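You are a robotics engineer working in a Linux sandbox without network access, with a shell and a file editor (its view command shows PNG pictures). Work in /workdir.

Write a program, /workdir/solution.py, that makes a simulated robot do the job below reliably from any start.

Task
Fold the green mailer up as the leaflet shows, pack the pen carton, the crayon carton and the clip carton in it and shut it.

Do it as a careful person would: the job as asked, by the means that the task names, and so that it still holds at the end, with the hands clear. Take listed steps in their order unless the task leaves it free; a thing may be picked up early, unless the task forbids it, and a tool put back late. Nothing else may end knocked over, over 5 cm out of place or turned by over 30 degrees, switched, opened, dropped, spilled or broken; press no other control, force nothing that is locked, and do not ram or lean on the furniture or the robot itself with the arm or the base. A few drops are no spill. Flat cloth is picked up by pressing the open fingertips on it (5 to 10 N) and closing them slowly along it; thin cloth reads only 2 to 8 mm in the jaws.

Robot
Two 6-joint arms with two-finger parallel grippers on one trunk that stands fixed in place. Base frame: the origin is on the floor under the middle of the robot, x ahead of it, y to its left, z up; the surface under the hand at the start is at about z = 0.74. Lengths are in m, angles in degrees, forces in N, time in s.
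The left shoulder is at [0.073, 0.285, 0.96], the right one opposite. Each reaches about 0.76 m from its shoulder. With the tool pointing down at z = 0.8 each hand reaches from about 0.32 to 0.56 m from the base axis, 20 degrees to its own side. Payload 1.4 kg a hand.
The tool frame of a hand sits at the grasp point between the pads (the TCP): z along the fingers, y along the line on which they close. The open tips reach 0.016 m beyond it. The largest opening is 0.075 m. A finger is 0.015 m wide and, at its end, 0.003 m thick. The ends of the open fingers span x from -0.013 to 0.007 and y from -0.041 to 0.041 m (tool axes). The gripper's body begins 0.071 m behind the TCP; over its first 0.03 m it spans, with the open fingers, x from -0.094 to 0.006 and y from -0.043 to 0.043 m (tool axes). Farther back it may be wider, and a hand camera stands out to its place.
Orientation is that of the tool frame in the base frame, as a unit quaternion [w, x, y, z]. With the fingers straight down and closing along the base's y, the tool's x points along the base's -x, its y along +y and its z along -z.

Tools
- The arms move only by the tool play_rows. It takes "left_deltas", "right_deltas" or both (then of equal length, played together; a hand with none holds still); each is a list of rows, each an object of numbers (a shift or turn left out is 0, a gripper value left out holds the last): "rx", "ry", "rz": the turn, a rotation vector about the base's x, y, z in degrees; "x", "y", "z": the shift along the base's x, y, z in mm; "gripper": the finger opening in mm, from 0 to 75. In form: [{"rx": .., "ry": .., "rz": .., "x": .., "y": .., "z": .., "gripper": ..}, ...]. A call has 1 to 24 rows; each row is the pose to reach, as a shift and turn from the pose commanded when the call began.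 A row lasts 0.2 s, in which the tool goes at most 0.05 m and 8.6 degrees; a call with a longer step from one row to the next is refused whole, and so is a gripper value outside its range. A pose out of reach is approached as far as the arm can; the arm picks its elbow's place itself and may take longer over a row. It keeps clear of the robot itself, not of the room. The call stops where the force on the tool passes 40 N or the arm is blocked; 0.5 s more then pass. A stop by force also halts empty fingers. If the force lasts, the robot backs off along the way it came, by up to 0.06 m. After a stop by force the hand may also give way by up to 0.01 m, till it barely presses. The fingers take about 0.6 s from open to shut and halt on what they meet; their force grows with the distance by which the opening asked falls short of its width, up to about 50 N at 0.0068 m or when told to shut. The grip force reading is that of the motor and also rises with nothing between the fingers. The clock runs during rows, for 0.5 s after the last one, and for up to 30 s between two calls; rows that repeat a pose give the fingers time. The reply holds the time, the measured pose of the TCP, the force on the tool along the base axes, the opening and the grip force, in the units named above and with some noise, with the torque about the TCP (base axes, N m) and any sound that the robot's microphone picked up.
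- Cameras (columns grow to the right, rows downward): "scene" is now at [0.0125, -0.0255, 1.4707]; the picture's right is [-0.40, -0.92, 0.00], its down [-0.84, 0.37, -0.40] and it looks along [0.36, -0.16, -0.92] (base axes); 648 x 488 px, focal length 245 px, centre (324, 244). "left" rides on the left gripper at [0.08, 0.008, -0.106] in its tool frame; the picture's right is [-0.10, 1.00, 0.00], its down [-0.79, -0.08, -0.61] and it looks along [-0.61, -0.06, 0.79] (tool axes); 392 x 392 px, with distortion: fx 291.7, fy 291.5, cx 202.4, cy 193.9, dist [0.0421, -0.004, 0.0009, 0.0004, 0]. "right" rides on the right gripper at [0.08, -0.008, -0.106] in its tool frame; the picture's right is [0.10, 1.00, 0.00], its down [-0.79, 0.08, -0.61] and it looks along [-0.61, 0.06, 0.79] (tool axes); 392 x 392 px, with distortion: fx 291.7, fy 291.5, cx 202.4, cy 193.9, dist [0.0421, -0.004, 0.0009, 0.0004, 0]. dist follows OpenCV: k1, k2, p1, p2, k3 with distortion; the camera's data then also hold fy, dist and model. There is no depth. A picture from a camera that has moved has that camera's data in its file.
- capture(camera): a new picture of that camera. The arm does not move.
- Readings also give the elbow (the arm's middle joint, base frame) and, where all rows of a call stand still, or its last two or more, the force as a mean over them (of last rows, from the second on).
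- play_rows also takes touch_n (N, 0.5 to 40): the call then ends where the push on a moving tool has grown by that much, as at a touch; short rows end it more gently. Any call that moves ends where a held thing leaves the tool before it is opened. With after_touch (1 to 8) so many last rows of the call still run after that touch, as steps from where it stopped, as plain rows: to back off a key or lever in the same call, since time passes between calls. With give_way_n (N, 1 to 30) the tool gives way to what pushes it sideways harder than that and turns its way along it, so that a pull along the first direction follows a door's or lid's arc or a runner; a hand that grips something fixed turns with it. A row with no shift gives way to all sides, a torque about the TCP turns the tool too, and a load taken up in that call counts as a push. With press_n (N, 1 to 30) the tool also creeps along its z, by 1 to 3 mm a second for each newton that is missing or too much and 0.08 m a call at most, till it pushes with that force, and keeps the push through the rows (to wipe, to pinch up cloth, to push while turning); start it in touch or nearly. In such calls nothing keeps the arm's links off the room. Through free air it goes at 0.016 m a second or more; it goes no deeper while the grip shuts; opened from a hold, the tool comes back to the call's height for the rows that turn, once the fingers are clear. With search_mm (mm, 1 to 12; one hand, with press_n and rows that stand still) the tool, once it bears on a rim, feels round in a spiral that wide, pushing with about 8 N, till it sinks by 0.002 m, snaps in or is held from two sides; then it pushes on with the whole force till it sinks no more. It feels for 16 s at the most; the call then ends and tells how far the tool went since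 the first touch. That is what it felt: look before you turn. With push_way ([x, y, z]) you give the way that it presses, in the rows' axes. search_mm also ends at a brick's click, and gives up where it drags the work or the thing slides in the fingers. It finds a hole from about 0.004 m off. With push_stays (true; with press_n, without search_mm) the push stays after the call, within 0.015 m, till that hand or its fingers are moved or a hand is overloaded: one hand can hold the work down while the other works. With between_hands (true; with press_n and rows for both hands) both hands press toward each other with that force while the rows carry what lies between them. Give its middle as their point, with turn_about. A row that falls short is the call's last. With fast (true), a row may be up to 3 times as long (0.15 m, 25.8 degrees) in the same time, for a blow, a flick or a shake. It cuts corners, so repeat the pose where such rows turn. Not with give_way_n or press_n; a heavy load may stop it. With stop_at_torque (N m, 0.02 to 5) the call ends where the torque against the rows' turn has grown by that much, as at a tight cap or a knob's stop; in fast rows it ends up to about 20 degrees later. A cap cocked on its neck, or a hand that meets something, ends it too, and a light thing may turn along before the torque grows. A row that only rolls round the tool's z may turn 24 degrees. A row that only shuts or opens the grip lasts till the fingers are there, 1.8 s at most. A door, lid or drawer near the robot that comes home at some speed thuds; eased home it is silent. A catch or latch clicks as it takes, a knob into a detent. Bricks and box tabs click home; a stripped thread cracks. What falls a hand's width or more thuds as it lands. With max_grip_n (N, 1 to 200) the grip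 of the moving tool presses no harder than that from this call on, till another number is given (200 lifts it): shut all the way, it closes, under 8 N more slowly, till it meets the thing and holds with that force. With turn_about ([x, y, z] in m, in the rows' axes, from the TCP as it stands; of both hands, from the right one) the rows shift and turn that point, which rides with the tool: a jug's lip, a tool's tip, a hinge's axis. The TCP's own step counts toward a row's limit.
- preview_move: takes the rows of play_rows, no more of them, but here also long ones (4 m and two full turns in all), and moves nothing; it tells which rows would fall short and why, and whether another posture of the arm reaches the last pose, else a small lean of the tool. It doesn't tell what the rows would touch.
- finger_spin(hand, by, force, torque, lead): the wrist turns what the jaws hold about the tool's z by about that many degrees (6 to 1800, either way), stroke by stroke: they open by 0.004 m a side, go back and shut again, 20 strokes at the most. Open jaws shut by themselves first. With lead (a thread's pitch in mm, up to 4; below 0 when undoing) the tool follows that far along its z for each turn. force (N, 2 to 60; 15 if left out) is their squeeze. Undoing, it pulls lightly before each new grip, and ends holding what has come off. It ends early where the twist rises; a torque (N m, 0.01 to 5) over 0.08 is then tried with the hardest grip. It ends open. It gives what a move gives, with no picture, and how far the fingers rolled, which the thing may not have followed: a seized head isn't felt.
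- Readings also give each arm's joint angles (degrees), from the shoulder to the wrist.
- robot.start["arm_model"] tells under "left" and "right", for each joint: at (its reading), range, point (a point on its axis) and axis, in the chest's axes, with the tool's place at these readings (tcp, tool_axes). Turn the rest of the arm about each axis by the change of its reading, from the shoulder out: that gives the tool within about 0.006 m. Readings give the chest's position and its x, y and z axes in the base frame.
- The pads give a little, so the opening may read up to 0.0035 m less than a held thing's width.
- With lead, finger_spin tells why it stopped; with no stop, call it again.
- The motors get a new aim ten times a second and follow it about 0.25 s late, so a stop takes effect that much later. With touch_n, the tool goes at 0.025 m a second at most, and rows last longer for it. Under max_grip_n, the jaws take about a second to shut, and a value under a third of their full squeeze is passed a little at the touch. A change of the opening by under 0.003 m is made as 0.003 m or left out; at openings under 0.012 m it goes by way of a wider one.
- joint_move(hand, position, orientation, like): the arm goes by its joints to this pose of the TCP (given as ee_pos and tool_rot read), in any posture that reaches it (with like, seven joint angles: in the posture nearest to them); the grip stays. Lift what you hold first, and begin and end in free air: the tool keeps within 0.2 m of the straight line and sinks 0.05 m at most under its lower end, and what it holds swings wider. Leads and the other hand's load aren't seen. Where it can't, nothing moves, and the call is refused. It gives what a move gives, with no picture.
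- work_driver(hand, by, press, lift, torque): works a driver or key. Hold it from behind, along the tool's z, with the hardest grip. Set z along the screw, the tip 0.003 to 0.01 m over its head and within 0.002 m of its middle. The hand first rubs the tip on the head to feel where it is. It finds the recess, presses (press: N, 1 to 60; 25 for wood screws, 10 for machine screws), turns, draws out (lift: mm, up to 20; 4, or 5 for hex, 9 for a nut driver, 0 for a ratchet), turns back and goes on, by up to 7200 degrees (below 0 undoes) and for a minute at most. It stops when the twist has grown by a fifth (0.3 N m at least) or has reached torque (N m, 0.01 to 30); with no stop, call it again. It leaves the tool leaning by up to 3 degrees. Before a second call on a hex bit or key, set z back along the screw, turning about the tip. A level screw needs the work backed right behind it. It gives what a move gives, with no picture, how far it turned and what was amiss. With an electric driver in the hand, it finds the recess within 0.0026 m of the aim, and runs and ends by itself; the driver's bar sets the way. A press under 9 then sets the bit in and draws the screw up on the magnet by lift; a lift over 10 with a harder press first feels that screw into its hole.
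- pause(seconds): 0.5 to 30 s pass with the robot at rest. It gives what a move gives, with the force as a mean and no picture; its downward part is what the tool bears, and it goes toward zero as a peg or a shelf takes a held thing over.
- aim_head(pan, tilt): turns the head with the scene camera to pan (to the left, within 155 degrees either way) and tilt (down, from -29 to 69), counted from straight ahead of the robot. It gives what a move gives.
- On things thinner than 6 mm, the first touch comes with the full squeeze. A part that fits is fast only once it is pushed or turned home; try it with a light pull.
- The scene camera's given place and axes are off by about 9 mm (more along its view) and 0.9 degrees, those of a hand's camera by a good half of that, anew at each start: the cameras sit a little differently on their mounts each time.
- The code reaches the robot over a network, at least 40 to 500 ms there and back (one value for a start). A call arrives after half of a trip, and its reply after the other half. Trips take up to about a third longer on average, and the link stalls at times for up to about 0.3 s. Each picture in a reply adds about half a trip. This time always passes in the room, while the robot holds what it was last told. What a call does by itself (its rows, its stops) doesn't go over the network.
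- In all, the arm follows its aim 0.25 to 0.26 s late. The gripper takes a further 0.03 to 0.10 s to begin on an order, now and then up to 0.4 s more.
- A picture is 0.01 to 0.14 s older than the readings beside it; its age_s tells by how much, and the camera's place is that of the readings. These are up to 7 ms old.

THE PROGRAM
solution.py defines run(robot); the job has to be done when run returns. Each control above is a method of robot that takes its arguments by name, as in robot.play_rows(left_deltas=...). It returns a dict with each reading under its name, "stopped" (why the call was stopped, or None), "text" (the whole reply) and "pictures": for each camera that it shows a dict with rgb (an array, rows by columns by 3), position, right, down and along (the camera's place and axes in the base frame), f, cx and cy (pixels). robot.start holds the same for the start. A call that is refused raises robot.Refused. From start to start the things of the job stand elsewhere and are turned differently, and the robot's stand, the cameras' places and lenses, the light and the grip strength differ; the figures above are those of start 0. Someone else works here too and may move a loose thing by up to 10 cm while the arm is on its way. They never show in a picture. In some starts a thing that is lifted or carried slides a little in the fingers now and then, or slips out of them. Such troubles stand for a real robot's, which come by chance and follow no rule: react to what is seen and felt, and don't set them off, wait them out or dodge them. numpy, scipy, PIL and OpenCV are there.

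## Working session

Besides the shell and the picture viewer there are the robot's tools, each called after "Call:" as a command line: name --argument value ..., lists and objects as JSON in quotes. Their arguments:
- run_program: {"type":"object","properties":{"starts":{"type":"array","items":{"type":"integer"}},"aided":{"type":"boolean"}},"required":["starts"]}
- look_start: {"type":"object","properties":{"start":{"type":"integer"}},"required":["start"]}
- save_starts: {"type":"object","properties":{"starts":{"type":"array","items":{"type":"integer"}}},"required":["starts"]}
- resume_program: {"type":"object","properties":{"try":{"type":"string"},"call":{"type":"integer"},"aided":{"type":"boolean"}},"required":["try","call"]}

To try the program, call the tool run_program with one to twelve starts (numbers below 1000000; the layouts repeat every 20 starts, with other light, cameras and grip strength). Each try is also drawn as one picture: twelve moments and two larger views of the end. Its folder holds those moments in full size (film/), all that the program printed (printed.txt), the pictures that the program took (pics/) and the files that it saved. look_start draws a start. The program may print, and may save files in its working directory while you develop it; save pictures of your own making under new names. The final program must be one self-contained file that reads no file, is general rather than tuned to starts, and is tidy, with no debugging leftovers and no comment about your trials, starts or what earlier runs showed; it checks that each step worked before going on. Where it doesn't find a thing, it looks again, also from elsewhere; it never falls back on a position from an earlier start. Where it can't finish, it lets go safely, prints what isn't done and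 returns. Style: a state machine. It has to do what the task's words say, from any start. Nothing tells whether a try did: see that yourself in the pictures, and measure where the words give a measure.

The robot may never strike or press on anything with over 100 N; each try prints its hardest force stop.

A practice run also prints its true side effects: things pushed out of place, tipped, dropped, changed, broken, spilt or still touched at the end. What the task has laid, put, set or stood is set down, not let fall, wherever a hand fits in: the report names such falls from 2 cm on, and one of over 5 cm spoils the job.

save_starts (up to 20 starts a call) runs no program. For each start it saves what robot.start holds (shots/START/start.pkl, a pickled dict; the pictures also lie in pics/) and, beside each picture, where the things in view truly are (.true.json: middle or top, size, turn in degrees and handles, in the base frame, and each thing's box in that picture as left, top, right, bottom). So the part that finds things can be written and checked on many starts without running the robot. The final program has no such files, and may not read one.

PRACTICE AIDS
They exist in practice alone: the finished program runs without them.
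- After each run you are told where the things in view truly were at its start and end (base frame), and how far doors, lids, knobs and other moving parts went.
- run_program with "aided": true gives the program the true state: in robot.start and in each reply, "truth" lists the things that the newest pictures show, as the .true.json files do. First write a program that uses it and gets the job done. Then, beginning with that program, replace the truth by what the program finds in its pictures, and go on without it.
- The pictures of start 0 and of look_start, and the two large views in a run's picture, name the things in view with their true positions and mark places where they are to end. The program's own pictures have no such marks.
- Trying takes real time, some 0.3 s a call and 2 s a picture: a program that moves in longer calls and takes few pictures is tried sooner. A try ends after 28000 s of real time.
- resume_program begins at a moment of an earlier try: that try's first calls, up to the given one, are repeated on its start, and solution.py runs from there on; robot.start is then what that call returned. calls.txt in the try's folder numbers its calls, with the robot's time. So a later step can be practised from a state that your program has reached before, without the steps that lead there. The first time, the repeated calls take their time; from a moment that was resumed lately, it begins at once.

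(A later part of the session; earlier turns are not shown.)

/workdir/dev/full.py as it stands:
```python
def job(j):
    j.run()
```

Call:
run_program --starts '[1008,1000,1003,1012]' --aided true

```text
start 1008: the program ran to its end; ended at 346 s after 247 calls; force stops 0; side effects: pen mailer back is still touched; pen mailer right dust is still touched; pen mailer right back ear is still touched; pen mailer left inner is still touched; picture: runs/095_start1008/film.png
truly, at the start (base frame, m): green mailer middle [0.373, -0.047, 0.741], turned -86.0 degrees; pen carton middle [0.566, 0.187, 0.748], turned -64.0 degrees; green mailer inside top [0.377, -0.047, 0.743], turned -86.0 degrees; crayon carton middle [0.404, 0.281, 0.748], turned -97.0 degrees; clip carton middle [0.422, -0.38, 0.749], turned -116.0 degrees; green mailer right outer wall middle [0.383, -0.187, 0.741], turned to -0.0 degrees (shut 90.0, open 0.0); green mailer left inner wall middle [0.357, 0.172, 0.741], turned to 0.0 degrees (shut 90.0, open 0.0); green mailer right wall top middle [0.386, -0.226, 0.741], turned to 0.0 degrees (shut 90.0, open 0.0); green mailer right front ear middle [0.291, -0.179, 0.741], turned to -0.0 degrees (shut 90.0, open 0.0); green mailer left wall top middle [0.36, 0.132, 0.741], turned to 0.0 degrees (shut 90.0, open 0.0); green mailer right inner wall middle [0.389, -0.265, 0.741], turned to 0.0 degrees (shut 90.0, open 0.0); green mailer left outer wall middle [0.363, 0.093, 0.741], turned to -0.0 degrees (shut 90.0, open 0.0); green mailer right back ear middle [0.473, -0.165, 0.741], turned to 0.0 degrees (shut 90.0, open 0.0); green mailer front wall middle [0.28, -0.054, 0.741], turned to 0.0 degrees (shut 90.0, open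 0.0); green mailer left front ear middle [0.272, 0.071, 0.741], turned to -0.0 degrees (shut 90.0, open 0.0); green mailer left back ear middle [0.455, 0.085, 0.741], turned to 0.0 degrees (shut 90.0, open 0.0)
truly, at the end (base frame, m): green mailer middle [0.388, -0.056, 0.742], turned -92.0 degrees; pen carton middle [0.588, 0.103, 0.748], turned -47.0 degrees; green mailer inside top [0.392, -0.056, 0.743], turned -92.0 degrees; crayon carton middle [0.404, 0.281, 0.748], turned -97.0 degrees; clip carton middle [0.422, -0.38, 0.749], turned -116.0 degrees; green mailer left back ear middle [0.435, 0.061, 0.778], turned to 42.0 degrees (shut 90.0, open 0.0); green mailer right back ear middle [0.441, -0.132, 0.777], turned to 172.0 degrees (shut 90.0, open 0.0); green mailer right lid wing middle [0.453, -0.176, 0.869], turned to 14.7 degrees (shut 90.0, open 0.0); green mailer left outer wall middle [0.393, 0.084, 0.742], turned to -0.0 degrees (shut 90.0, open 0.0); green mailer left lid wing middle [0.468, 0.061, 0.867], turned to 1.3 degrees (shut 90.0, open 0.0); green mailer back wall middle [0.447, -0.058, 0.778], turned to 86.2 degrees (shut 90.0, open 0.0); green mailer right front ear middle [0.352, -0.148, 0.777], turned to 103.2 degrees (shut 90.0, open 0.0); green mailer right outer wall middle [0.383, -0.196, 0.742], turned to 0.1 degrees (shut 90.0, open 0.0); green mailer left front ear middle [0.36, 0.042, 0.777], turned to 96.9 degrees (shut 90.0, open 0.0); green mailer left wall top middle [0.395, 0.124, 0.742], turned to -0.1 degrees (shut 90.0, open 0.0); green mailer lid middle [0.465, -0.058, 0.867], turned to -12.0 degrees (shut 90.0, open 0.0)
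truly, parts that move: green mailer right outer wall turns from 90 (shut) to 0 (open) degrees: -0 at the start, -0 to 1.7 on the way, 0.1 at the end; green mailer left inner wall turns from 90 (shut) to 0 (open) degrees: 0 at the start, -0.1 to 0 on the way, -0.1 at the end; green mailer right wall top turns from 90 (shut) to 0 (open) degrees: 0 at the start, 0 to 0 on the way, -0 at the end; green mailer right front ear turns from 90 (shut) to 0 (open) degrees: -0 at the start, -65.3 to 172 on the way, 103.2 at the end; green mailer left wall top turns from 90 (shut) to 0 (open) degrees: 0 at the start, -0.1 to 0 on the way, -0.1 at the end; green mailer right inner wall turns from 90 (shut) to 0 (open) degrees: 0 at the start, 0 to 0 on the way, -0 at the end; green mailer left outer wall turns from 90 (shut) to 0 (open) degrees: -0 at the start, -0 to 1.9 on the way, -0 at the end; green mailer right back ear turns from 90 (shut) to 0 (open) degrees: 0 at the start, -2.7 to 172 on the way, 172 at the end
=-6 @370,-43,5 | r [ 17 -58  59] F [-7  1 -6] g0
      a136/140+-0.6 bw=136 lbe=-3 lid=-29 rbe=-3 @370,-43,5 | r [ 12 -58  54] F [-7  1 -7] g0
  L inspect  @358,-28,6 d-8,12,2 0.88
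## front wall 122
  L inspect  @374,-31,3 d-8,13,2 0.93
  L hold bw=59 lid=-10 rbe=1 @375,-31,3 d-7,13,2 0.97
    engaged fw=23 @382,-44,1 | r [-119  -60   10] F [ 3  0 -4] g50
    up fw=70 @390,-48,5 | r [-65 -69  57] F [ 5  1 -2] g38
  L flatten_front  @383,-35,7 d-7,13,2 0.85
  L flatten_front fw=124~128 lid=-10~-15 @389,-37,10 d-6,13,2 0.82
    over fw=142 lfe=-14 rfe=-14 @395,-50,8 | r [-10 -61  40] F [  8   0 -10] g36
    flat fw=158 lfe=-65 rfe=-65 @396,-50,8 | r [ -3 -62  26] F [-5 -6  6] g35
    eased fw=150 lfe=-46 rfe=-46 @396,-50,8 | r [  2 -64  39] F [0 0 0] g35
  L flatten_front bw=59~63 fw=126~82 lfe=-32~-12 lid=-10~-14 rfe=-32~-9 @390,-37,10 d-6,13,2 0.79
  L inspect lfe=-32~-26 rfe=-32~-18 @386,-35,10 d-7,13,2 0.76
## ears 175
    gripped fw=83 @385,-43,-2 | l [-67  63  44] F [ 0  1 -6] g2
  L grip_front rfe=-32~-19 @378,-30,-0 d-7,13,2 0.85
    in rfe=92 @386,-41,-1 | r [ -32 -102   55] F [ 1  3 -2] g58
    round rfe=157 @386,-41,-2 | r [-51 -73  51] F [-1  3 -3] g58
    pinched rfe=172 @386,-42,-2 | r [-62 -77  52] F [ 0 -1 -8] g6
  L fold_ear  @379,-30,0 d-7,12,2 0.91
  L state_ears bw=57~61 @378,-29,1 d-7,13,2 0.88
    in lfe=95 @385,-42,-1 | l [-27  99  58] F [ 0 -3 -2] g58
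    round lfe=149 @385,-42,-1 | l [-50  71  50] F [-1 -1 -2] g58
    pinched lfe=172 @385,-42,-1 | l [-66  77  49] F [ 0  3 -4] g6
  L fold_ear  @378,-30,1 d-7,12,2 0.94
  L state_ears lfe=97 rfe=172~176 @378,-30,2 d-6,12,2 0.93
    astride  @384,-42,0 | l [109  86  51] F [ 0 -2  0] g60
    gripped bw=82 @386,-43,-1 | l [62 85 49] F [ 2 -2 -6] g2
  L state_ears rfe=104 @376,-29,-0 d-7,13,2 0.94
    in lbe=2 rbe=91 @377,-41,-5 | r [  30 -106   53] F [1 4 0] g58
    round rbe=151 @381,-42,-3 | r [ 44 -77  53] F [ 1  3 -1] g58
    pinched lbe=-1 lid=-14 rbe=172 rlw=16 @384,-42,-3 | r [ 61 -79  51] F [ 1 -1 -5] g6
  L fold_ear rlw=16~19 @377,-30,-1 d-7,12,2 0.96
  L state_ears rlw=15~19 @379,-31,-1 d-7,12,2 0.97
    in bw=86 lbe=64 @379,-47,0 | l [ 34 107  52] F [ 0 -4 -1] g58
    round lbe=44 @387,-56,-2 | l [59 89 48] F [-1 -6 -1] g58
    pinched  @388,-56,-2 | l [62 88 32] F [-1  0 -1] g0
  L fold_ear lbe=42~172 rlw=15~19 @382,-43,-0 d-6,13,2 0.89
TROUBLE the left back ear is not between the fingers ['state_ears', 'fold_ear']
bw=86 lbe=42 lfe=97 lid=-12 rbe=172 rfe=103 rlw=15 @388,-56,-2

start 1000: the program ran to its end; ended at 35 s after 29 calls; force stops 0; side effects: none; picture: runs/095_start1000/film.png
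truly, at the start (base frame, m): green mailer middle [0.251, -0.135, 0.741], turned -78.0 degrees; pen carton middle [0.467, 0.143, 0.748], turned -126.0 degrees; green mailer inside top [0.255, -0.134, 0.743], turned -78.0 degrees; crayon carton middle [0.331, 0.182, 0.748], turned -78.0 degrees; clip carton middle [0.324, -0.485, 0.749], turned -90.0 degrees; green mailer left back ear middle [0.314, 0.007, 0.741], turned to 0.0 degrees (shut 90.0, open 0.0); green mailer right wall top middle [0.29, -0.311, 0.741], turned to 0.0 degrees (shut 90.0, open 0.0); green mailer left wall top middle [0.213, 0.041, 0.741], turned to 0.0 degrees (shut 90.0, open 0.0); green mailer right inner wall middle [0.298, -0.349, 0.741], turned to 0.0 degrees (shut 90.0, open 0.0); green mailer left outer wall middle [0.222, 0.002, 0.741], turned to -0.0 degrees (shut 90.0, open 0.0); green mailer right outer wall middle [0.281, -0.272, 0.741], turned to -0.0 degrees (shut 90.0, open 0.0); green mailer right back ear middle [0.368, -0.238, 0.741], turned to 0.0 degrees (shut 90.0, open 0.0); green mailer left inner wall middle [0.205, 0.079, 0.741], turned to 0.0 degrees (shut 90.0, open 0.0); green mailer left lid wing middle [0.406, 0.02, 0.741], turned to 0.0 degrees (shut 90.0, open 0.0); green mailer right lid wing middle [0.457, -0.212, 0.741], turned to 0.0 degrees (shut 90.0, open 0.0); green mailer right front ear middle [0.189, -0.277, 0.741], turned to -0.0 degrees (shut 90.0, open 0.0)
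truly, at the end (base frame, m): green mailer middle [0.251, -0.135, 0.741], turned -78.0 degrees; pen carton middle [0.467, 0.143, 0.748], turned -126.0 degrees; green mailer inside top [0.255, -0.134, 0.743], turned -78.0 degrees; crayon carton middle [0.331, 0.182, 0.748], turned -78.0 degrees; clip carton middle [0.324, -0.485, 0.749], turned -90.0 degrees; green mailer left inner wall middle [0.205, 0.079, 0.741], turned to 0.0 degrees (shut 90.0, open 0.0); green mailer right inner wall middle [0.298, -0.349, 0.741], turned to 0.0 degrees (shut 90.0, open 0.0); green mailer left wall top middle [0.213, 0.041, 0.741], turned to 0.0 degrees (shut 90.0, open 0.0); green mailer right wall top middle [0.29, -0.311, 0.741], turned to 0.0 degrees (shut 90.0, open 0.0); green mailer left outer wall middle [0.222, 0.002, 0.741], turned to -0.0 degrees (shut 90.0, open 0.0); green mailer right outer wall middle [0.281, -0.272, 0.741], turned to -0.0 degrees (shut 90.0, open 0.0); green mailer left front ear middle [0.135, -0.032, 0.741], turned to -0.0 degrees (shut 90.0, open 0.0); green mailer right front ear middle [0.189, -0.277, 0.741], turned to -0.0 degrees (shut 90.0, open 0.0); green mailer left back ear middle [0.314, 0.007, 0.741], turned to 0.0 degrees (shut 90.0, open 0.0); green mailer right back ear middle [0.368, -0.238, 0.741], turned to 0.0 degrees (shut 90.0, open 0.0); sealed card mailer middle [0.494, -0.526, 0.744], turned -94.0 degrees
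truly, parts that move: green mailer left back ear turns from 90 (shut) to 0 (open) degrees: 0 at the start, 0 to 0 on the way, 0 at the end; green mailer right wall top turns from 90 (shut) to 0 (open) degrees: 0 at the start, 0 to 0 on the way, 0 at the end; green mailer left wall top turns from 90 (shut) to 0 (open) degrees: 0 at the start, 0 to 0 on the way, 0 at the end; green mailer right inner wall turns from 90 (shut) to 0 (open) degrees: 0 at the start, 0 to 0 on the way, 0 at the end; green mailer left outer wall turns from 90 (shut) to 0 (open) degrees: -0 at the start, -0 to -0 on the way, -0 at the end; green mailer right outer wall turns from 90 (shut) to 0 (open) degrees: -0 at the start, -0 to -0 on the way, -0 at the end; green mailer right back ear turns from 90 (shut) to 0 (open) degrees: 0 at the start, 0 to 0 on the way, 0 at the end; green mailer left inner wall turns from 90 (shut) to 0 (open) degrees: 0 at the start, 0 to 0 on the way, 0 at the end
## survey 0
shares [100. 100. 100.  99.  99.  92.  97.] [-0.2  0.5 -0.4  3.3  1.3 -0.6  1.3 -1.5  1.6 -0.4  1.5 -1.7]
  !! 26 {'left hand out of reach, approached as far as the arm can': "row 7 (row 7: the arm would meet the robot's body; short by 0.006 m and 1.0 degrees)"}
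TROUBLE a move was broken off: row 7 (row 7: the arm would meet the robot's body; short by 0.006 m and 1.0 degrees) ['state_survey', 'inspect', 'swing', 'play', 'send']
 @251,-135,12

start 1003: the program ran to its end; ended at 199 s after 140 calls; force stops 1, the hardest at 40 N; side effects: pen mailer is still touched; pen mailer front is still touched; picture: runs/095_start1003/film.png
truly, at the start (base frame, m): green mailer middle [0.359, 0.006, 0.741], turned -87.0 degrees; pen carton middle [0.6, 0.289, 0.748], turned -71.0 degrees; green mailer inside top [0.363, 0.006, 0.743], turned -87.0 degrees; crayon carton middle [0.398, 0.34, 0.748], turned -80.0 degrees; clip carton middle [0.422, -0.344, 0.749], turned -72.0 degrees; green mailer right front ear middle [0.275, -0.124, 0.741], turned to -0.0 degrees (shut 90.0, open 0.0); green mailer right outer wall middle [0.367, -0.134, 0.741], turned to -0.0 degrees (shut 90.0, open 0.0); green mailer right wall top middle [0.369, -0.174, 0.741], turned to 0.0 degrees (shut 90.0, open 0.0); green mailer front wall middle [0.266, 0.001, 0.741], turned to -0.0 degrees (shut 90.0, open 0.0); green mailer right inner wall middle [0.371, -0.213, 0.741], turned to 0.0 degrees (shut 90.0, open 0.0); green mailer right back ear middle [0.458, -0.114, 0.741], turned to 0.0 degrees (shut 90.0, open 0.0); green mailer back wall middle [0.452, 0.011, 0.741], turned to -0.0 degrees (shut 90.0, open 0.0); green mailer left front ear middle [0.261, 0.126, 0.741], turned to -0.0 degrees (shut 90.0, open 0.0); green mailer right lid wing middle [0.549, -0.103, 0.741], turned to 0.0 degrees (shut 90.0, open 0.0); green mailer left outer wall middle [0.351, 0.146, 0.741], turned to -0.0 degrees (shut 90.0, open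 0.0); green mailer lid middle [0.543, 0.016, 0.741], turned to -0.0 degrees (shut 90.0, open 0.0)
truly, at the end (base frame, m): green mailer middle [0.394, -0.002, 0.741], turned -77.0 degrees; pen carton middle [0.6, 0.289, 0.748], turned -71.0 degrees; green mailer inside top [0.398, -0.002, 0.743], turned -77.0 degrees; crayon carton middle [0.398, 0.34, 0.748], turned -80.0 degrees; clip carton middle [0.422, -0.344, 0.749], turned -72.0 degrees; green mailer front wall middle [0.363, -0.01, 0.769], turned to 131.0 degrees (shut 90.0, open 0.0); green mailer back wall middle [0.468, 0.015, 0.773], turned to 57.9 degrees (shut 90.0, open 0.0); green mailer right front ear middle [0.391, -0.132, 0.768], turned to -0.5 degrees (shut 90.0, open 0.0); green mailer right outer wall middle [0.427, -0.139, 0.742], turned to 0.1 degrees (shut 90.0, open 0.0); green mailer right back ear middle [0.496, -0.107, 0.772], turned to 1.1 degrees (shut 90.0, open 0.0); green mailer left front ear middle [0.333, 0.112, 0.768], turned to -0.5 degrees (shut 90.0, open 0.0); green mailer left back ear middle [0.439, 0.137, 0.771], turned to -1.2 degrees (shut 90.0, open 0.0); green mailer left outer wall middle [0.362, 0.134, 0.742], turned to 0.1 degrees (shut 90.0, open 0.0); green mailer right wall top middle [0.436, -0.177, 0.742], turned to -0.1 degrees (shut 90.0, open 0.0); green mailer lid middle [0.522, 0.028, 0.845], turned to -9.1 degrees (shut 90.0, open 0.0); green mailer right lid wing middle [0.543, -0.088, 0.85], turned to 18.7 degrees (shut 90.0, open 0.0)
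truly, parts that move: green mailer right front ear turns from 90 (shut) to 0 (open) degrees: -0 at the start, -0.5 to -0 on the way, -0.5 at the end; green mailer right outer wall turns from 90 (shut) to 0 (open) degrees: -0 at the start, -0 to 1.3 on the way, 0.1 at the end; green mailer right wall top turns from 90 (shut) to 0 (open) degrees: 0 at the start, -0.1 to 0 on the way, -0.1 at the end; green mailer front wall turns from 90 (shut) to 0 (open) degrees: -0 at the start, -0 to 131.6 on the way, 131 at the end; green mailer right inner wall turns from 90 (shut) to 0 (open) degrees: 0 at the start, 0 to 0 on the way, -0 at the end; green mailer right back ear turns from 90 (shut) to 0 (open) degrees: 0 at the start, -1.9 to 1.5 on the way, 1.1 at the end; green mailer back wall turns from 90 (shut) to 0 (open) degrees: -0 at the start, -0.2 to 135.6 on the way, 57.9 at the end; green mailer left front ear turns from 90 (shut) to 0 (open) degrees: -0 at the start, -0.5 to 0.1 on the way, -0.5 at the end
## survey 0
shares [100. 100.  96.  97. 100.  92.  95.] [-0.2 -0.6  0.8 -0.1  1.5  1.2  1.5 -1.1  1.3 -3.2  0.9 -2.7]
  L inspect  @361,10,4 d2,4,1 0.86
## crease walls 29
  L hold  @362,10,4 d2,4,1 0.78
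  L free_wing  @364,10,4 d3,5,1 0.82
    landed  @362,5,3 | r [ 193 -163    3] F [ 1  1 -5] g60
    slid  @362,5,3 | r [ 192 -152    4] F [ 0  3 -3] g60
    engaged  @362,5,3 | r [ 192 -150    4] F [ 0  7 -4] g60
    peeled rlw=43 @362,5,3 | r [ 192 -133   48] F [ 0  7 -2] g60
  L free_wing rlw=18 @366,10,4 d4,5,1 0.81
    under rlw=25 @362,5,3 | r [ 173 -108    3] F [ 0  2 -1] g21
  L hold  @363,12,5 d4,5,1 0.80
    up bw=8 fw=59 lid=3 @332,5,4 tilt59 | r [  35 -108  206] F [-1  3  0] g21
  L hold bw=15 fw=20 rlw=35 @364,8,5 d3,5,1 0.81
    up bw=103 rlw=13 @361,3,4 | r [  24 -110  109] F [-2  5 -3] g19
  L lift_back bw=46 rlw=19 @364,8,5 d2,5,1 0.85
      a121/119+0.0 bw=121 lid=-9 tf=-3 @363,4,5 | r [ 26 -58  66] F [-5  1 -3] g0
      a130/132+-0.6 bw=129 lid=-19 tf=-6 @363,4,5 | r [ 17 -58  60] F [-7  1 -5] g0
      a137/140+-0.6 bw=136 lid=-28 @363,4,5 | r [ 12 -58  53] F [-7  1 -6] g0
  L inspect  @362,11,6 d2,5,2 0.82
## front wall 110
  L inspect  @375,10,4 d3,6,1 0.88
  L hold bw=58 lid=-10 @376,10,4 d3,6,1 0.97
    engaged  @373,4,3 | r [-119  -61    9] F [ 2  0 -1] g50
    up fw=66 @382,-1,8 | r [-67 -70  55] F [4 1 1] g38
  L flatten_front bw=59~63 fw=66~70 lid=-9~-14 @387,5,9 d5,6,1 0.92
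  L flatten_front bw=59~63 fw=126 lid=-9~-15 rlw=19~23 @391,3,12 d3,6,2 0.84
  !! 137 {'stopped in row 2 (left hand)': 'the force on the tool passed its limit at 40 N (the readings are from after the stop); the commanded pose is now the measured one'}
TROUBLE a move was broken off: stopped in row 2 (left hand): the force on the tool passed its limit at 40 N (the readings are from after the stop); the commanded pose is now the measured one ['state_front_wall', 'flatten_front', 'move', 'play', 'send']
bw=58 fw=131 lid=-9 rlw=19 @394,-2,13

start 1012: the program ran to its end; ended at 853 s after 529 calls; force stops 0; side effects: none; picture: runs/095_start1012/film.png
truly, at the start (base frame, m): green mailer middle [0.339, -0.076, 0.741], turned -98.0 degrees; pen carton middle [0.523, 0.197, 0.748], turned -97.0 degrees; green mailer inside top [0.343, -0.077, 0.743], turned -98.0 degrees; crayon carton middle [0.385, 0.24, 0.748], turned -90.0 degrees; clip carton middle [0.381, -0.432, 0.749], turned -85.0 degrees; green mailer left wall top middle [0.363, 0.102, 0.741], turned to 0.0 degrees (shut 90.0, open 0.0); green mailer left inner wall middle [0.368, 0.141, 0.741], turned to 0.0 degrees (shut 90.0, open 0.0); green mailer left outer wall middle [0.357, 0.063, 0.741], turned to -0.0 degrees (shut 90.0, open 0.0); green mailer left front ear middle [0.265, 0.06, 0.741], turned to -0.0 degrees (shut 90.0, open 0.0); green mailer left back ear middle [0.446, 0.036, 0.741], turned to 0.0 degrees (shut 90.0, open 0.0); green mailer right outer wall middle [0.32, -0.215, 0.741], turned to -0.0 degrees (shut 90.0, open 0.0); green mailer front wall middle [0.247, -0.064, 0.741], turned to 0.0 degrees (shut 90.0, open 0.0); green mailer right front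 ear middle [0.231, -0.188, 0.741], turned to -0.0 degrees (shut 90.0, open 0.0); green mailer right wall top middle [0.315, -0.254, 0.741], turned to 0.0 degrees (shut 90.0, open 0.0); green mailer back wall middle [0.431, -0.089, 0.741], turned to -0.0 degrees (shut 90.0, open 0.0); green mailer right back ear middle [0.413, -0.213, 0.741], turned to 0.0 degrees (shut 90.0, open 0.0)
truly, at the end (base frame, m): green mailer middle [0.387, -0.038, 0.741], turned -84.0 degrees; green mailer right wall top middle [0.398, -0.138, 0.815], turned to 87.8 degrees (shut 90.0, open 0.0); green mailer left wall top middle [0.375, 0.061, 0.815], turned to 88.8 degrees (shut 90.0, open 0.0); green mailer right outer wall middle [0.398, -0.141, 0.778], turned to 89.6 degrees (shut 90.0, open 0.0); green mailer left outer wall middle [0.375, 0.064, 0.778], turned to 89.6 degrees (shut 90.0, open 0.0); green mailer right inner wall middle [0.398, -0.134, 0.779], turned to 91.6 degrees (shut 90.0, open 0.0); green mailer right lid wing middle [0.399, -0.129, 0.785], turned to 91.6 degrees (shut 90.0, open 0.0); green mailer left inner wall middle [0.376, 0.057, 0.779], turned to 90.6 degrees (shut 90.0, open 0.0); green mailer left lid wing middle [0.379, 0.051, 0.785], turned to 94.3 degrees (shut 90.0, open 0.0); green mailer lid middle [0.387, -0.038, 0.812], turned to 91.4 degrees (shut 90.0, open 0.0); green mailer front wall middle [0.33, -0.045, 0.778], turned to 89.3 degrees (shut 90.0, open 0.0); green mailer tuck flap middle [0.333, -0.045, 0.777], turned to 88.3 degrees (shut 90.0, open 0.0); sealed card mailer middle [0.571, -0.471, 0.744], turned -102.0 degrees; green mailer back wall middle [0.442, -0.032, 0.778], turned to 91.0 degrees (shut 90.0, open 0.0); yellow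 t-shirt middle [0.478, 0.529, 0.772], its own corners (two of the hem, then the upper outer ends) [[0.399, 0.525, 0.741], [0.471, 0.533, 0.741], [0.527, 0.431, 0.741], [0.423, 0.606, 0.741]], the middle of its top edge [0.562, 0.507, 0.745], 21% lying open
truly, parts that move: green mailer left wall top turns from 90 (shut) to 0 (open) degrees: 0 at the start, -0.1 to 98.9 on the way, 88.8 at the end; green mailer left inner wall turns from 90 (shut) to 0 (open) degrees: 0 at the start, -0.1 to 101.5 on the way, 90.6 at the end; green mailer left outer wall turns from 90 (shut) to 0 (open) degrees: -0 at the start, -0 to 90.5 on the way, 89.6 at the end; green mailer left front ear turns from 90 (shut) to 0 (open) degrees: -0 at the start, -16.1 to 172 on the way, 89.5 at the end; green mailer left back ear turns from 90 (shut) to 0 (open) degrees: 0 at the start, -4.8 to 172 on the way, 89.5 at the end; green mailer right outer wall turns from 90 (shut) to 0 (open) degrees: -0 at the start, -0 to 90.7 on the way, 89.6 at the end; green mailer front wall turns from 90 (shut) to 0 (open) degrees: 0 at the start, 0 to 142.6 on the way, 89.3 at the end; green mailer right front ear turns from 90 (shut) to 0 (open) degrees: -0 at the start, -16.1 to 172 on the way, 89.6 at the end
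  over  @374,-85,-1 | l [ -4   1 101] F [0 0 2] g51
    down  @374,-85,-1 | l [-5  1 28] F [ 1 -1 -5] g51
  inside (array([-5.4, -3.8, 27. ]), np.float64(90.73161722296305))
## pack 397
  L seek lid=-10 @357,-77,-0 d-13,7,1 0.83
  carton clip [ 375.4 -423.9  749. ] 96.42744576495517 [62. 40. 18.] False
  close [ 373.4 -427.6  749. ] 94.77746399523498
    gripped  @370,-84,-1 | r [  15 -350    2] F [0 0 0] g40
    over  @370,-84,-1 | r [ -3   0 100] F [0 0 1] g40
    down  @370,-84,-1 | r [-5 -1 38] F [ 0  0 -3] g40
  inside None
## pack 420
  L inspect  @357,-78,0 d-13,6,1 0.71
## flaps 424
    gripped lid=-8 @394,-44,-4 | l [ 68  79 132] F [ 1  1 -3] g2
  L grip_lid  @382,-38,-3 d-12,6,1 0.82
    rolled tf=95 @397,-43,-3 | r [ 41 -65 187] F [ 1  2 -2] g2
  L bend_tuck tf=50 @385,-36,-2 d-12,7,1 0.85
      a66/65+0.0 tf=74 @396,-42,-3 | r [ 29 -22 211] F [-1  0 -2] g50
      a85/84+-0.4 tf=91 @396,-42,-4 | r [ 23 -23 195] F [ 0  1 -4] g50
      a105/103+-0.9 tf=110 @396,-42,-4 | r [ 23 -24 178] F [ 0  0 -3] g50
      a122/123+-1.5 tf=126 @396,-42,-4 | r [ 28 -24 165] F [ 1  1 -3] g50
  L press_tuck tf=68~63 @383,-35,-3 d-13,7,1 0.86
    in rlw=88 @394,-40,-7 | r [ 16 -96 144] F [1 4 0] g72
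    round rlw=150 @395,-41,-6 | r [ 42 -63 141] F [2 2 0] g56
    pinched rlw=165 @395,-41,-6 | r [ 58 -59 135] F [-1  0  0] g14
  L state_flaps rlw=92 tf=67~63 @382,-35,-5 d-13,6,1 0.87
    regrip tf=63 @395,-41,-6 | r [ 48 -66 202] F [ 0  1 -4] g2
  L change_to_tuck tf=63~59 @383,-36,-5 d-12,6,1 0.81
    in llw=93 @388,-38,-4 | l [ 14  95 144] F [ 0 -2  0] g72
    round llw=156 @388,-39,-4 | l [ 41  63 143] F [ 1 -2 -1] g56
    pinched llw=169 lid=-10 @388,-40,-4 | l [ 55  59 135] F [ 1 -1  0] g14
  L state_flaps llw=95 tf=65~60 @375,-34,-3 d-13,6,1 0.86
    tipped lid=26 @384,-47,-2 tilt3 | r [-30 -65 184] F [ 0  1 -6] g3
  L inspect lid=10 tf=66 @368,-36,-3 d-12,6,1 0.76
## shut 498
  L tuck_in lid=17 tf=84~80 @368,-36,-3 d-12,6,1 0.73
  L tuck_in tf=97 @368,-36,-3 d-12,6,1 0.74
  L tuck_in lid=21 tf=112~107 @368,-36,-3 d-12,6,1 0.77
  L tuck_in lid=26 tf=115 @368,-36,-2 d-12,6,1 0.80
  L tuck_in lid=36~32 @368,-36,-2 d-12,6,1 0.81
  L tuck_in lid=42 @369,-34,2 d-12,7,1 0.80
  L tuck_in lid=52 @370,-32,4 d-13,9,1 0.71
  L tuck_in lid=62 tf=107~115 @375,-32,7 d-13,8,1 0.71
  L tuck_in lid=67 @375,-32,7 d-13,8,1 0.78
  L press_lid lid=86 tf=94 @374,-31,7 d-13,8,1 0.81
  L press_lid lid=91 tf=88 @374,-31,7 d-13,8,1 0.87
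  L inspect  @373,-31,7 d-14,7,1 0.79
## done 529
```

View /workdir/runs/095_start1012/film.png

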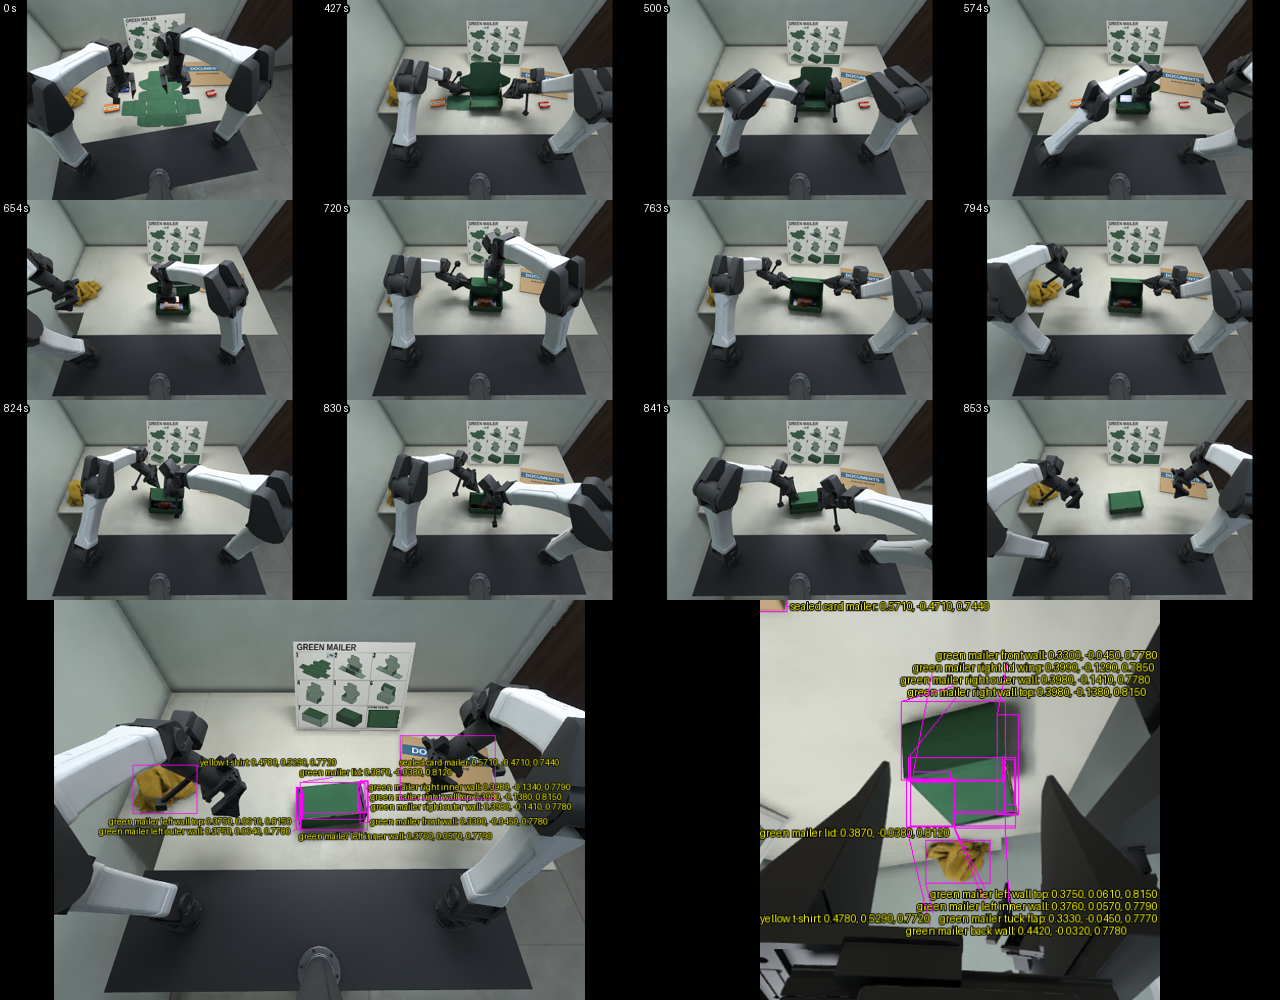

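```bash
cd /workdir; cp solution.py dev/first_full.py; awk '/^## pack 397/{exit}{print}' runs/095_start1012/printed.txt | cut -c1-150 | grep -v -E '^    (landed|slid|engaged|  a1)'
```

```text
## survey 0
shares [100. 100.  96.  97. 100.  94.  97.] [-0.3  0.2  0.9  3.2  1.2  2.1  0.4 -0.6  0.9  1.9  0.2  1.5]
  L inspect  @326,-73,-7 d-13,3,1 0.97
## crease walls 29
  L inspect  @344,-49,-4 d-14,4,1 0.96
  L hold  @346,-51,-4 d-14,3,1 0.94
  L free_wing  @348,-51,-4 d-14,4,1 0.96
    peeled rlw=41 @364,-56,-5 | r [ 195 -135   44] F [ 0  7 -1] g61
  L free_wing rlw=16 @351,-52,-4 d-13,4,1 0.94
    under rlw=25 @364,-56,-5 | r [ 173 -107    4] F [ 1  2 -1] g21
  L hold  @347,-49,-3 d-12,5,0 0.94
    up bw=8 fw=60 lid=3 @331,-52,-3 tilt60 | r [  34 -106  207] F [-1  3  0] g21
  L hold bw=16 fw=21 rlw=34 @348,-52,-2 d-13,4,1 0.81
    up bw=104 rlw=13 @361,-56,-3 | r [  24 -107  110] F [-1  5 -4] g20
  L lift_back bw=45 rlw=18 @347,-52,-2 d-14,4,1 0.87
  L inspect  @347,-48,-1 d-14,5,1 0.87
## front wall 123
  L inspect rbe=1 @371,-40,-0 d-14,5,1 0.82
  L inspect  @376,-38,0 d-14,6,1 0.83
  L hold bw=61 lid=-10 @377,-38,0 d-13,6,1 0.80
    up fw=66 @399,-49,4 | r [-66 -70  56] F [3 0 1] g38
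  L flatten_front bw=62~68 lid=-10~-14 @389,-42,5 d-10,7,1 0.77
  L flatten_front bw=62~66 fw=120 lid=-10~-15 @389,-43,6 d-13,6,1 0.75
    over fw=140 lfe=-10 rfe=-10 @405,-48,8 | r [ -7 -61  41] F [  9   0 -12] g33
    flat fw=143 lfe=-16 rfe=-16 @405,-48,8 | r [ -5 -61  39] F [ 5 -2 -6] g33
    eased fw=139 lfe=-10 rfe=-10 @406,-49,8 | r [  5 -57  52] F [0 0 0] g33
  L flatten_front bw=62~66 fw=127~81 lfe=-3 lid=-10~-15 rfe=-3 @394,-43,9 d-12,6,1 0.80
  L inspect  @388,-41,9 d-13,6,1 0.83
## ears 185
    gripped fw=83 @387,-40,-1 tilt1 | l [-67  61  46] F [ 0  1 -5] g2
  L grip_front  @374,-34,-0 d-13,6,1 0.84 tilt1
    in rfe=78 @393,-32,1 | r [ -32 -103   54] F [ 1  3 -2] g58
    round rfe=162 @393,-32,1 | r [-49 -75  50] F [-1  2 -1] g58
    pinched rfe=172 @389,-35,-1 | r [-61 -76  53] F [-1 -2 -7] g5
  L fold_ear  @376,-30,0 d-13,5,1 0.84
  L state_ears  @375,-29,1 d-13,6,1 0.78
    in lfe=94 @389,-36,-1 | l [-30 100  56] F [ 0 -2 -1] g58
    round lfe=157 @389,-36,0 | l [-51  72  51] F [-1 -2 -2] g58
    pinched lfe=172 @387,-35,0 | l [-64  75  51] F [-1  3 -4] g6
  L fold_ear rfe=172~178 @373,-29,1 d-14,6,1 0.89
  L state_ears lfe=99 rfe=172~181 @373,-29,1 d-13,6,0 0.88
    astride  @385,-35,1 | l [113  86  57] F [ 0 -3 -1] g60
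    gripped bw=81 lbe=-5 @386,-36,1 | l [62 84 50] F [ 2 -2 -6] g2
  L state_ears lbe=-2 rfe=104 @370,-28,-1 d-12,5,1 0.95
    in bw=84 lbe=2 rbe=85 @377,-31,-5 | r [  30 -105   53] F [0 3 0] g58
    round rbe=156 @381,-33,-3 | r [ 46 -76  52] F [1 2 0] g58
    pinched lid=-13 rbe=172 rlw=14 @382,-34,-2 | r [ 59 -78  51] F [ 1 -1 -5] g5
  L fold_ear rlw=14~19 @370,-28,-1 d-12,6,1 0.91
  L state_ears lbe=-1 rlw=14~20 @372,-29,-2 d-13,5,1 0.94
    in lbe=64 @379,-38,1 | l [ 34 108  53] F [ 0 -5 -1] g58
    round lbe=149 @385,-42,-1 | l [48 80 52] F [ 3 -4 -1] g58
    pinched lbe=172 @386,-41,-2 | l [59 78 52] F [ 1  1 -4] g4
  L fold_ear rlw=14~19 @373,-36,-1 d-13,5,1 0.96
  L state_ears rbe=104 @374,-36,-1 d-13,5,1 0.92
## right side 259
  L state_right_side bw=81 @380,-39,1 d-13,6,1 0.94
    rocked  @402,-44,1 tilt3 | r [  -9 -269   14] F [0 1 0] g0
    under riw=6 row=7 rwt=6 @408,-36,1 | r [  -3 -238   25] F [1 2 0] g0
    up row=89 @407,-37,1 | r [  -5 -101  108] F [ 1  2 -2] g25
  L look_at_side bw=89 @393,-32,1 d-13,7,0 0.92
  L fold_side riw=12 rwt=68 @393,-33,1 d-13,6,0 0.88
    95 riw=16 rwt=82 @406,-39,1 | r [ -7 -53  75] F [ 2  1 -5] g59
    115 rfe=100 riw=44 rwt=73 @406,-39,1 | r [ -3 -45  56] F [-1 -1 -2] g59
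    140 rbe=96 rfe=93 riw=61 rwt=85 @406,-39,1 | r [ -5 -60  28] F [ 0 -1 -1] g48
    160 rbe=91 rfe=90 riw=75 @406,-40,1 | r [ -6 -76  14] F [ 2 -1 -5] g32
    172 riw=100 rwt=72 @406,-40,1 | r [ -5 -88  13] F [ 4  0 -9] g18
    180 riw=109 @406,-40,1 | r [ -6 -96  14] F [ 4  1 -7] g8
  !! 288 {'heard': 'click, click'}
    wiggled fw=88 riw=96 rwt=84 @405,-40,0 | r [  -8 -100   12] F [-1 -1 -5] g9
    seated riw=90 rwt=90 @405,-41,1 | r [   4 -101   17] F [  6   1 -12] g16
  L state_right_side  @392,-35,1 d-13,6,0 0.87
  L state_right_side lbe=104 @394,-35,1 d-13,6,1 0.89
## left side 297
  L state_left_side  @383,-81,1 d-12,5,1 0.86
    rocked  @392,-89,0 tilt3 | l [-12 269  13] F [ 1 -1 -1] g0
    under liw=5 low=9 lwt=5 @394,-93,-1 | l [ -1 236  26] F [ 1 -2  0] g0
    up low=89 @395,-93,-2 | l [ -3 102 109] F [ 1 -3 -2] g24
  L look_at_side  @383,-85,-1 d-12,8,1 0.76
  L fold_side liw=12 lwt=64~68 @383,-86,-1 d-12,7,1 0.76
    95 lwt=90 @395,-93,-1 | l [-8 51 74] F [ 1 -1 -4] g59
    115 liw=26 @395,-93,-1 | l [-4 45 58] F [ 0  1 -3] g56
    140 lbe=94 lfe=94 liw=50 lwt=99 @395,-93,-1 | l [-4 60 28] F [-1  1  0] g48
    160 liw=62 @395,-93,-1 | l [-4 72 17] F [ 2  1 -5] g32
    172 liw=96 lwt=75 @396,-93,-2 | l [-4 83 17] F [ 3  0 -7] g20
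    180 lbe=90 lfe=90 liw=102 lwt=79 @396,-94,-2 | l [-3 92 16] F [ 2 -1 -4] g8
  !! 325 {'heard': 'click, click'}
    wiggled liw=97 lwt=83 @396,-94,-2 | l [-5 95 15] F [ 0  1 -4] g9
    seated liw=90 lwt=90 @396,-93,-2 | l [ 4 98 19] F [ 4 -1 -9] g15
  L state_left_side  @384,-87,-1 d-12,6,1 0.87
  L state_left_side  @367,-79,-0 d-13,6,2 0.84 tilt1
  L inspect  @367,-78,-1 d-12,7,0 0.75
## pack 337
  L seek tf=-1 @367,-77,-1 d-12,8,0 0.88
  carton pen [511.5 105.7 748. ] 85.0744760494545 [150.  45.  16.] True
    drawn  @379,-85,-1 | l [143 338  16] F [ 1  2 -3] g0
## pack 351
  L seek  @367,-77,-1 d-12,8,0 0.89
  carton pen [510.9 198.4 748. ] 86.21193463594469 [150.  45.  16.] False
  close [513.3 200.7 748. ] 85.15075926602258
    gripped  @379,-85,-1 | l [140 281   3] F [ 0  0 -1] g44
    over  @379,-85,-1 | l [ -3   0 101] F [0 0 1] g44
    down  @379,-85,-1 | l [-5  2  9] F [ 1  0 -4] g44
  inside (array([-5.7, -2.5, 11. ]), np.float64(90.14945482711175))
## pack 374
  L seek  @362,-78,-0 d-12,7,1 0.80
  carton crayon [381.9 280.5 748. ] 98.97100745373652 [95. 52. 16.] False
  close [381. 284. 748.] 100.1290974059967
    gripped  @374,-85,-1 | l [ 15 362   3] F [ 0  0 -2] g51
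    over  @374,-85,-1 | l [ -4   1 101] F [0 0 2] g51
    down  @374,-85,-1 | l [-5  1 28] F [ 1 -1 -5] g51
  inside (array([-5.4, -3.8, 27. ]), np.float64(90.73161722296305))
```

```bash
cd /workdir; ls; ls src dev; wc -l src/*.py
```

```text
dev
pics
runs
shots
solution.py
src
start0
v
dev:
base.py
c1.py
c2.py
c3.py
c4.py
calib0.pkl
calib0.py
chk.py
e1.py
e2.py
e3.py
e4.py
e5.py
e6.py
e7.py
e8.py
first_full.py
fitko.py
full.py
g1.py
geo.py
harness.py
k0.py
k1.py
k10.py
k11.py
k12.py
k13.py
k14.py
k15.py
k16.py
k17.py
k2.py
k3.py
k4.py
k5.py
k6.py
k7.py
k8.py
k9.py
kin.py
ko.npy
lib0.py
lib1.py
lib2.py
mk.py
mk2.py
model.py
o.sh
old_front.py
old_sides.py
p.sh
rect.py
sheet.py
show.py
src_v1
src_v2
src_v3
src_v4
src_v5
stages.py
stub.py
t.py
tab.py
top.py
top2.py
true_poses.npy
v1.py
v2.py
v3.py
v4.py
v5.py
v6.py
viz.py
w1.py
w10.py
w2.py
w3.py
w3_latch.py
w4.py
w5.py
w6.py
w7.py
w8.py
w9.py
x1.py
x2.py
x3.py
x4.py
x5.py
y1.py
y2.py
y3.py
y4.py
y5.py
z1.py
z10.py
z11.py
z12.py
z13.py
z14.py
z15.py
z16.py
z17.py
z2.py
z3.py
z4.py
z5.py
z6.py
z7.py
z8.py
z9.py

src:
a_geo.py
b_model.py
c_sight.py
d_hands.py
e_steps.py
f_walls.py
g_sides.py
h_pack.py
i_lid.py
j_main.py
  149 src/a_geo.py
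  141 src/b_model.py
  394 src/c_sight.py
  240 src/d_hands.py
  231 src/e_steps.py
  108 src/f_walls.py
  142 src/g_sides.py
  119 src/h_pack.py
  148 src/i_lid.py
  117 src/j_main.py
 1789 total
```

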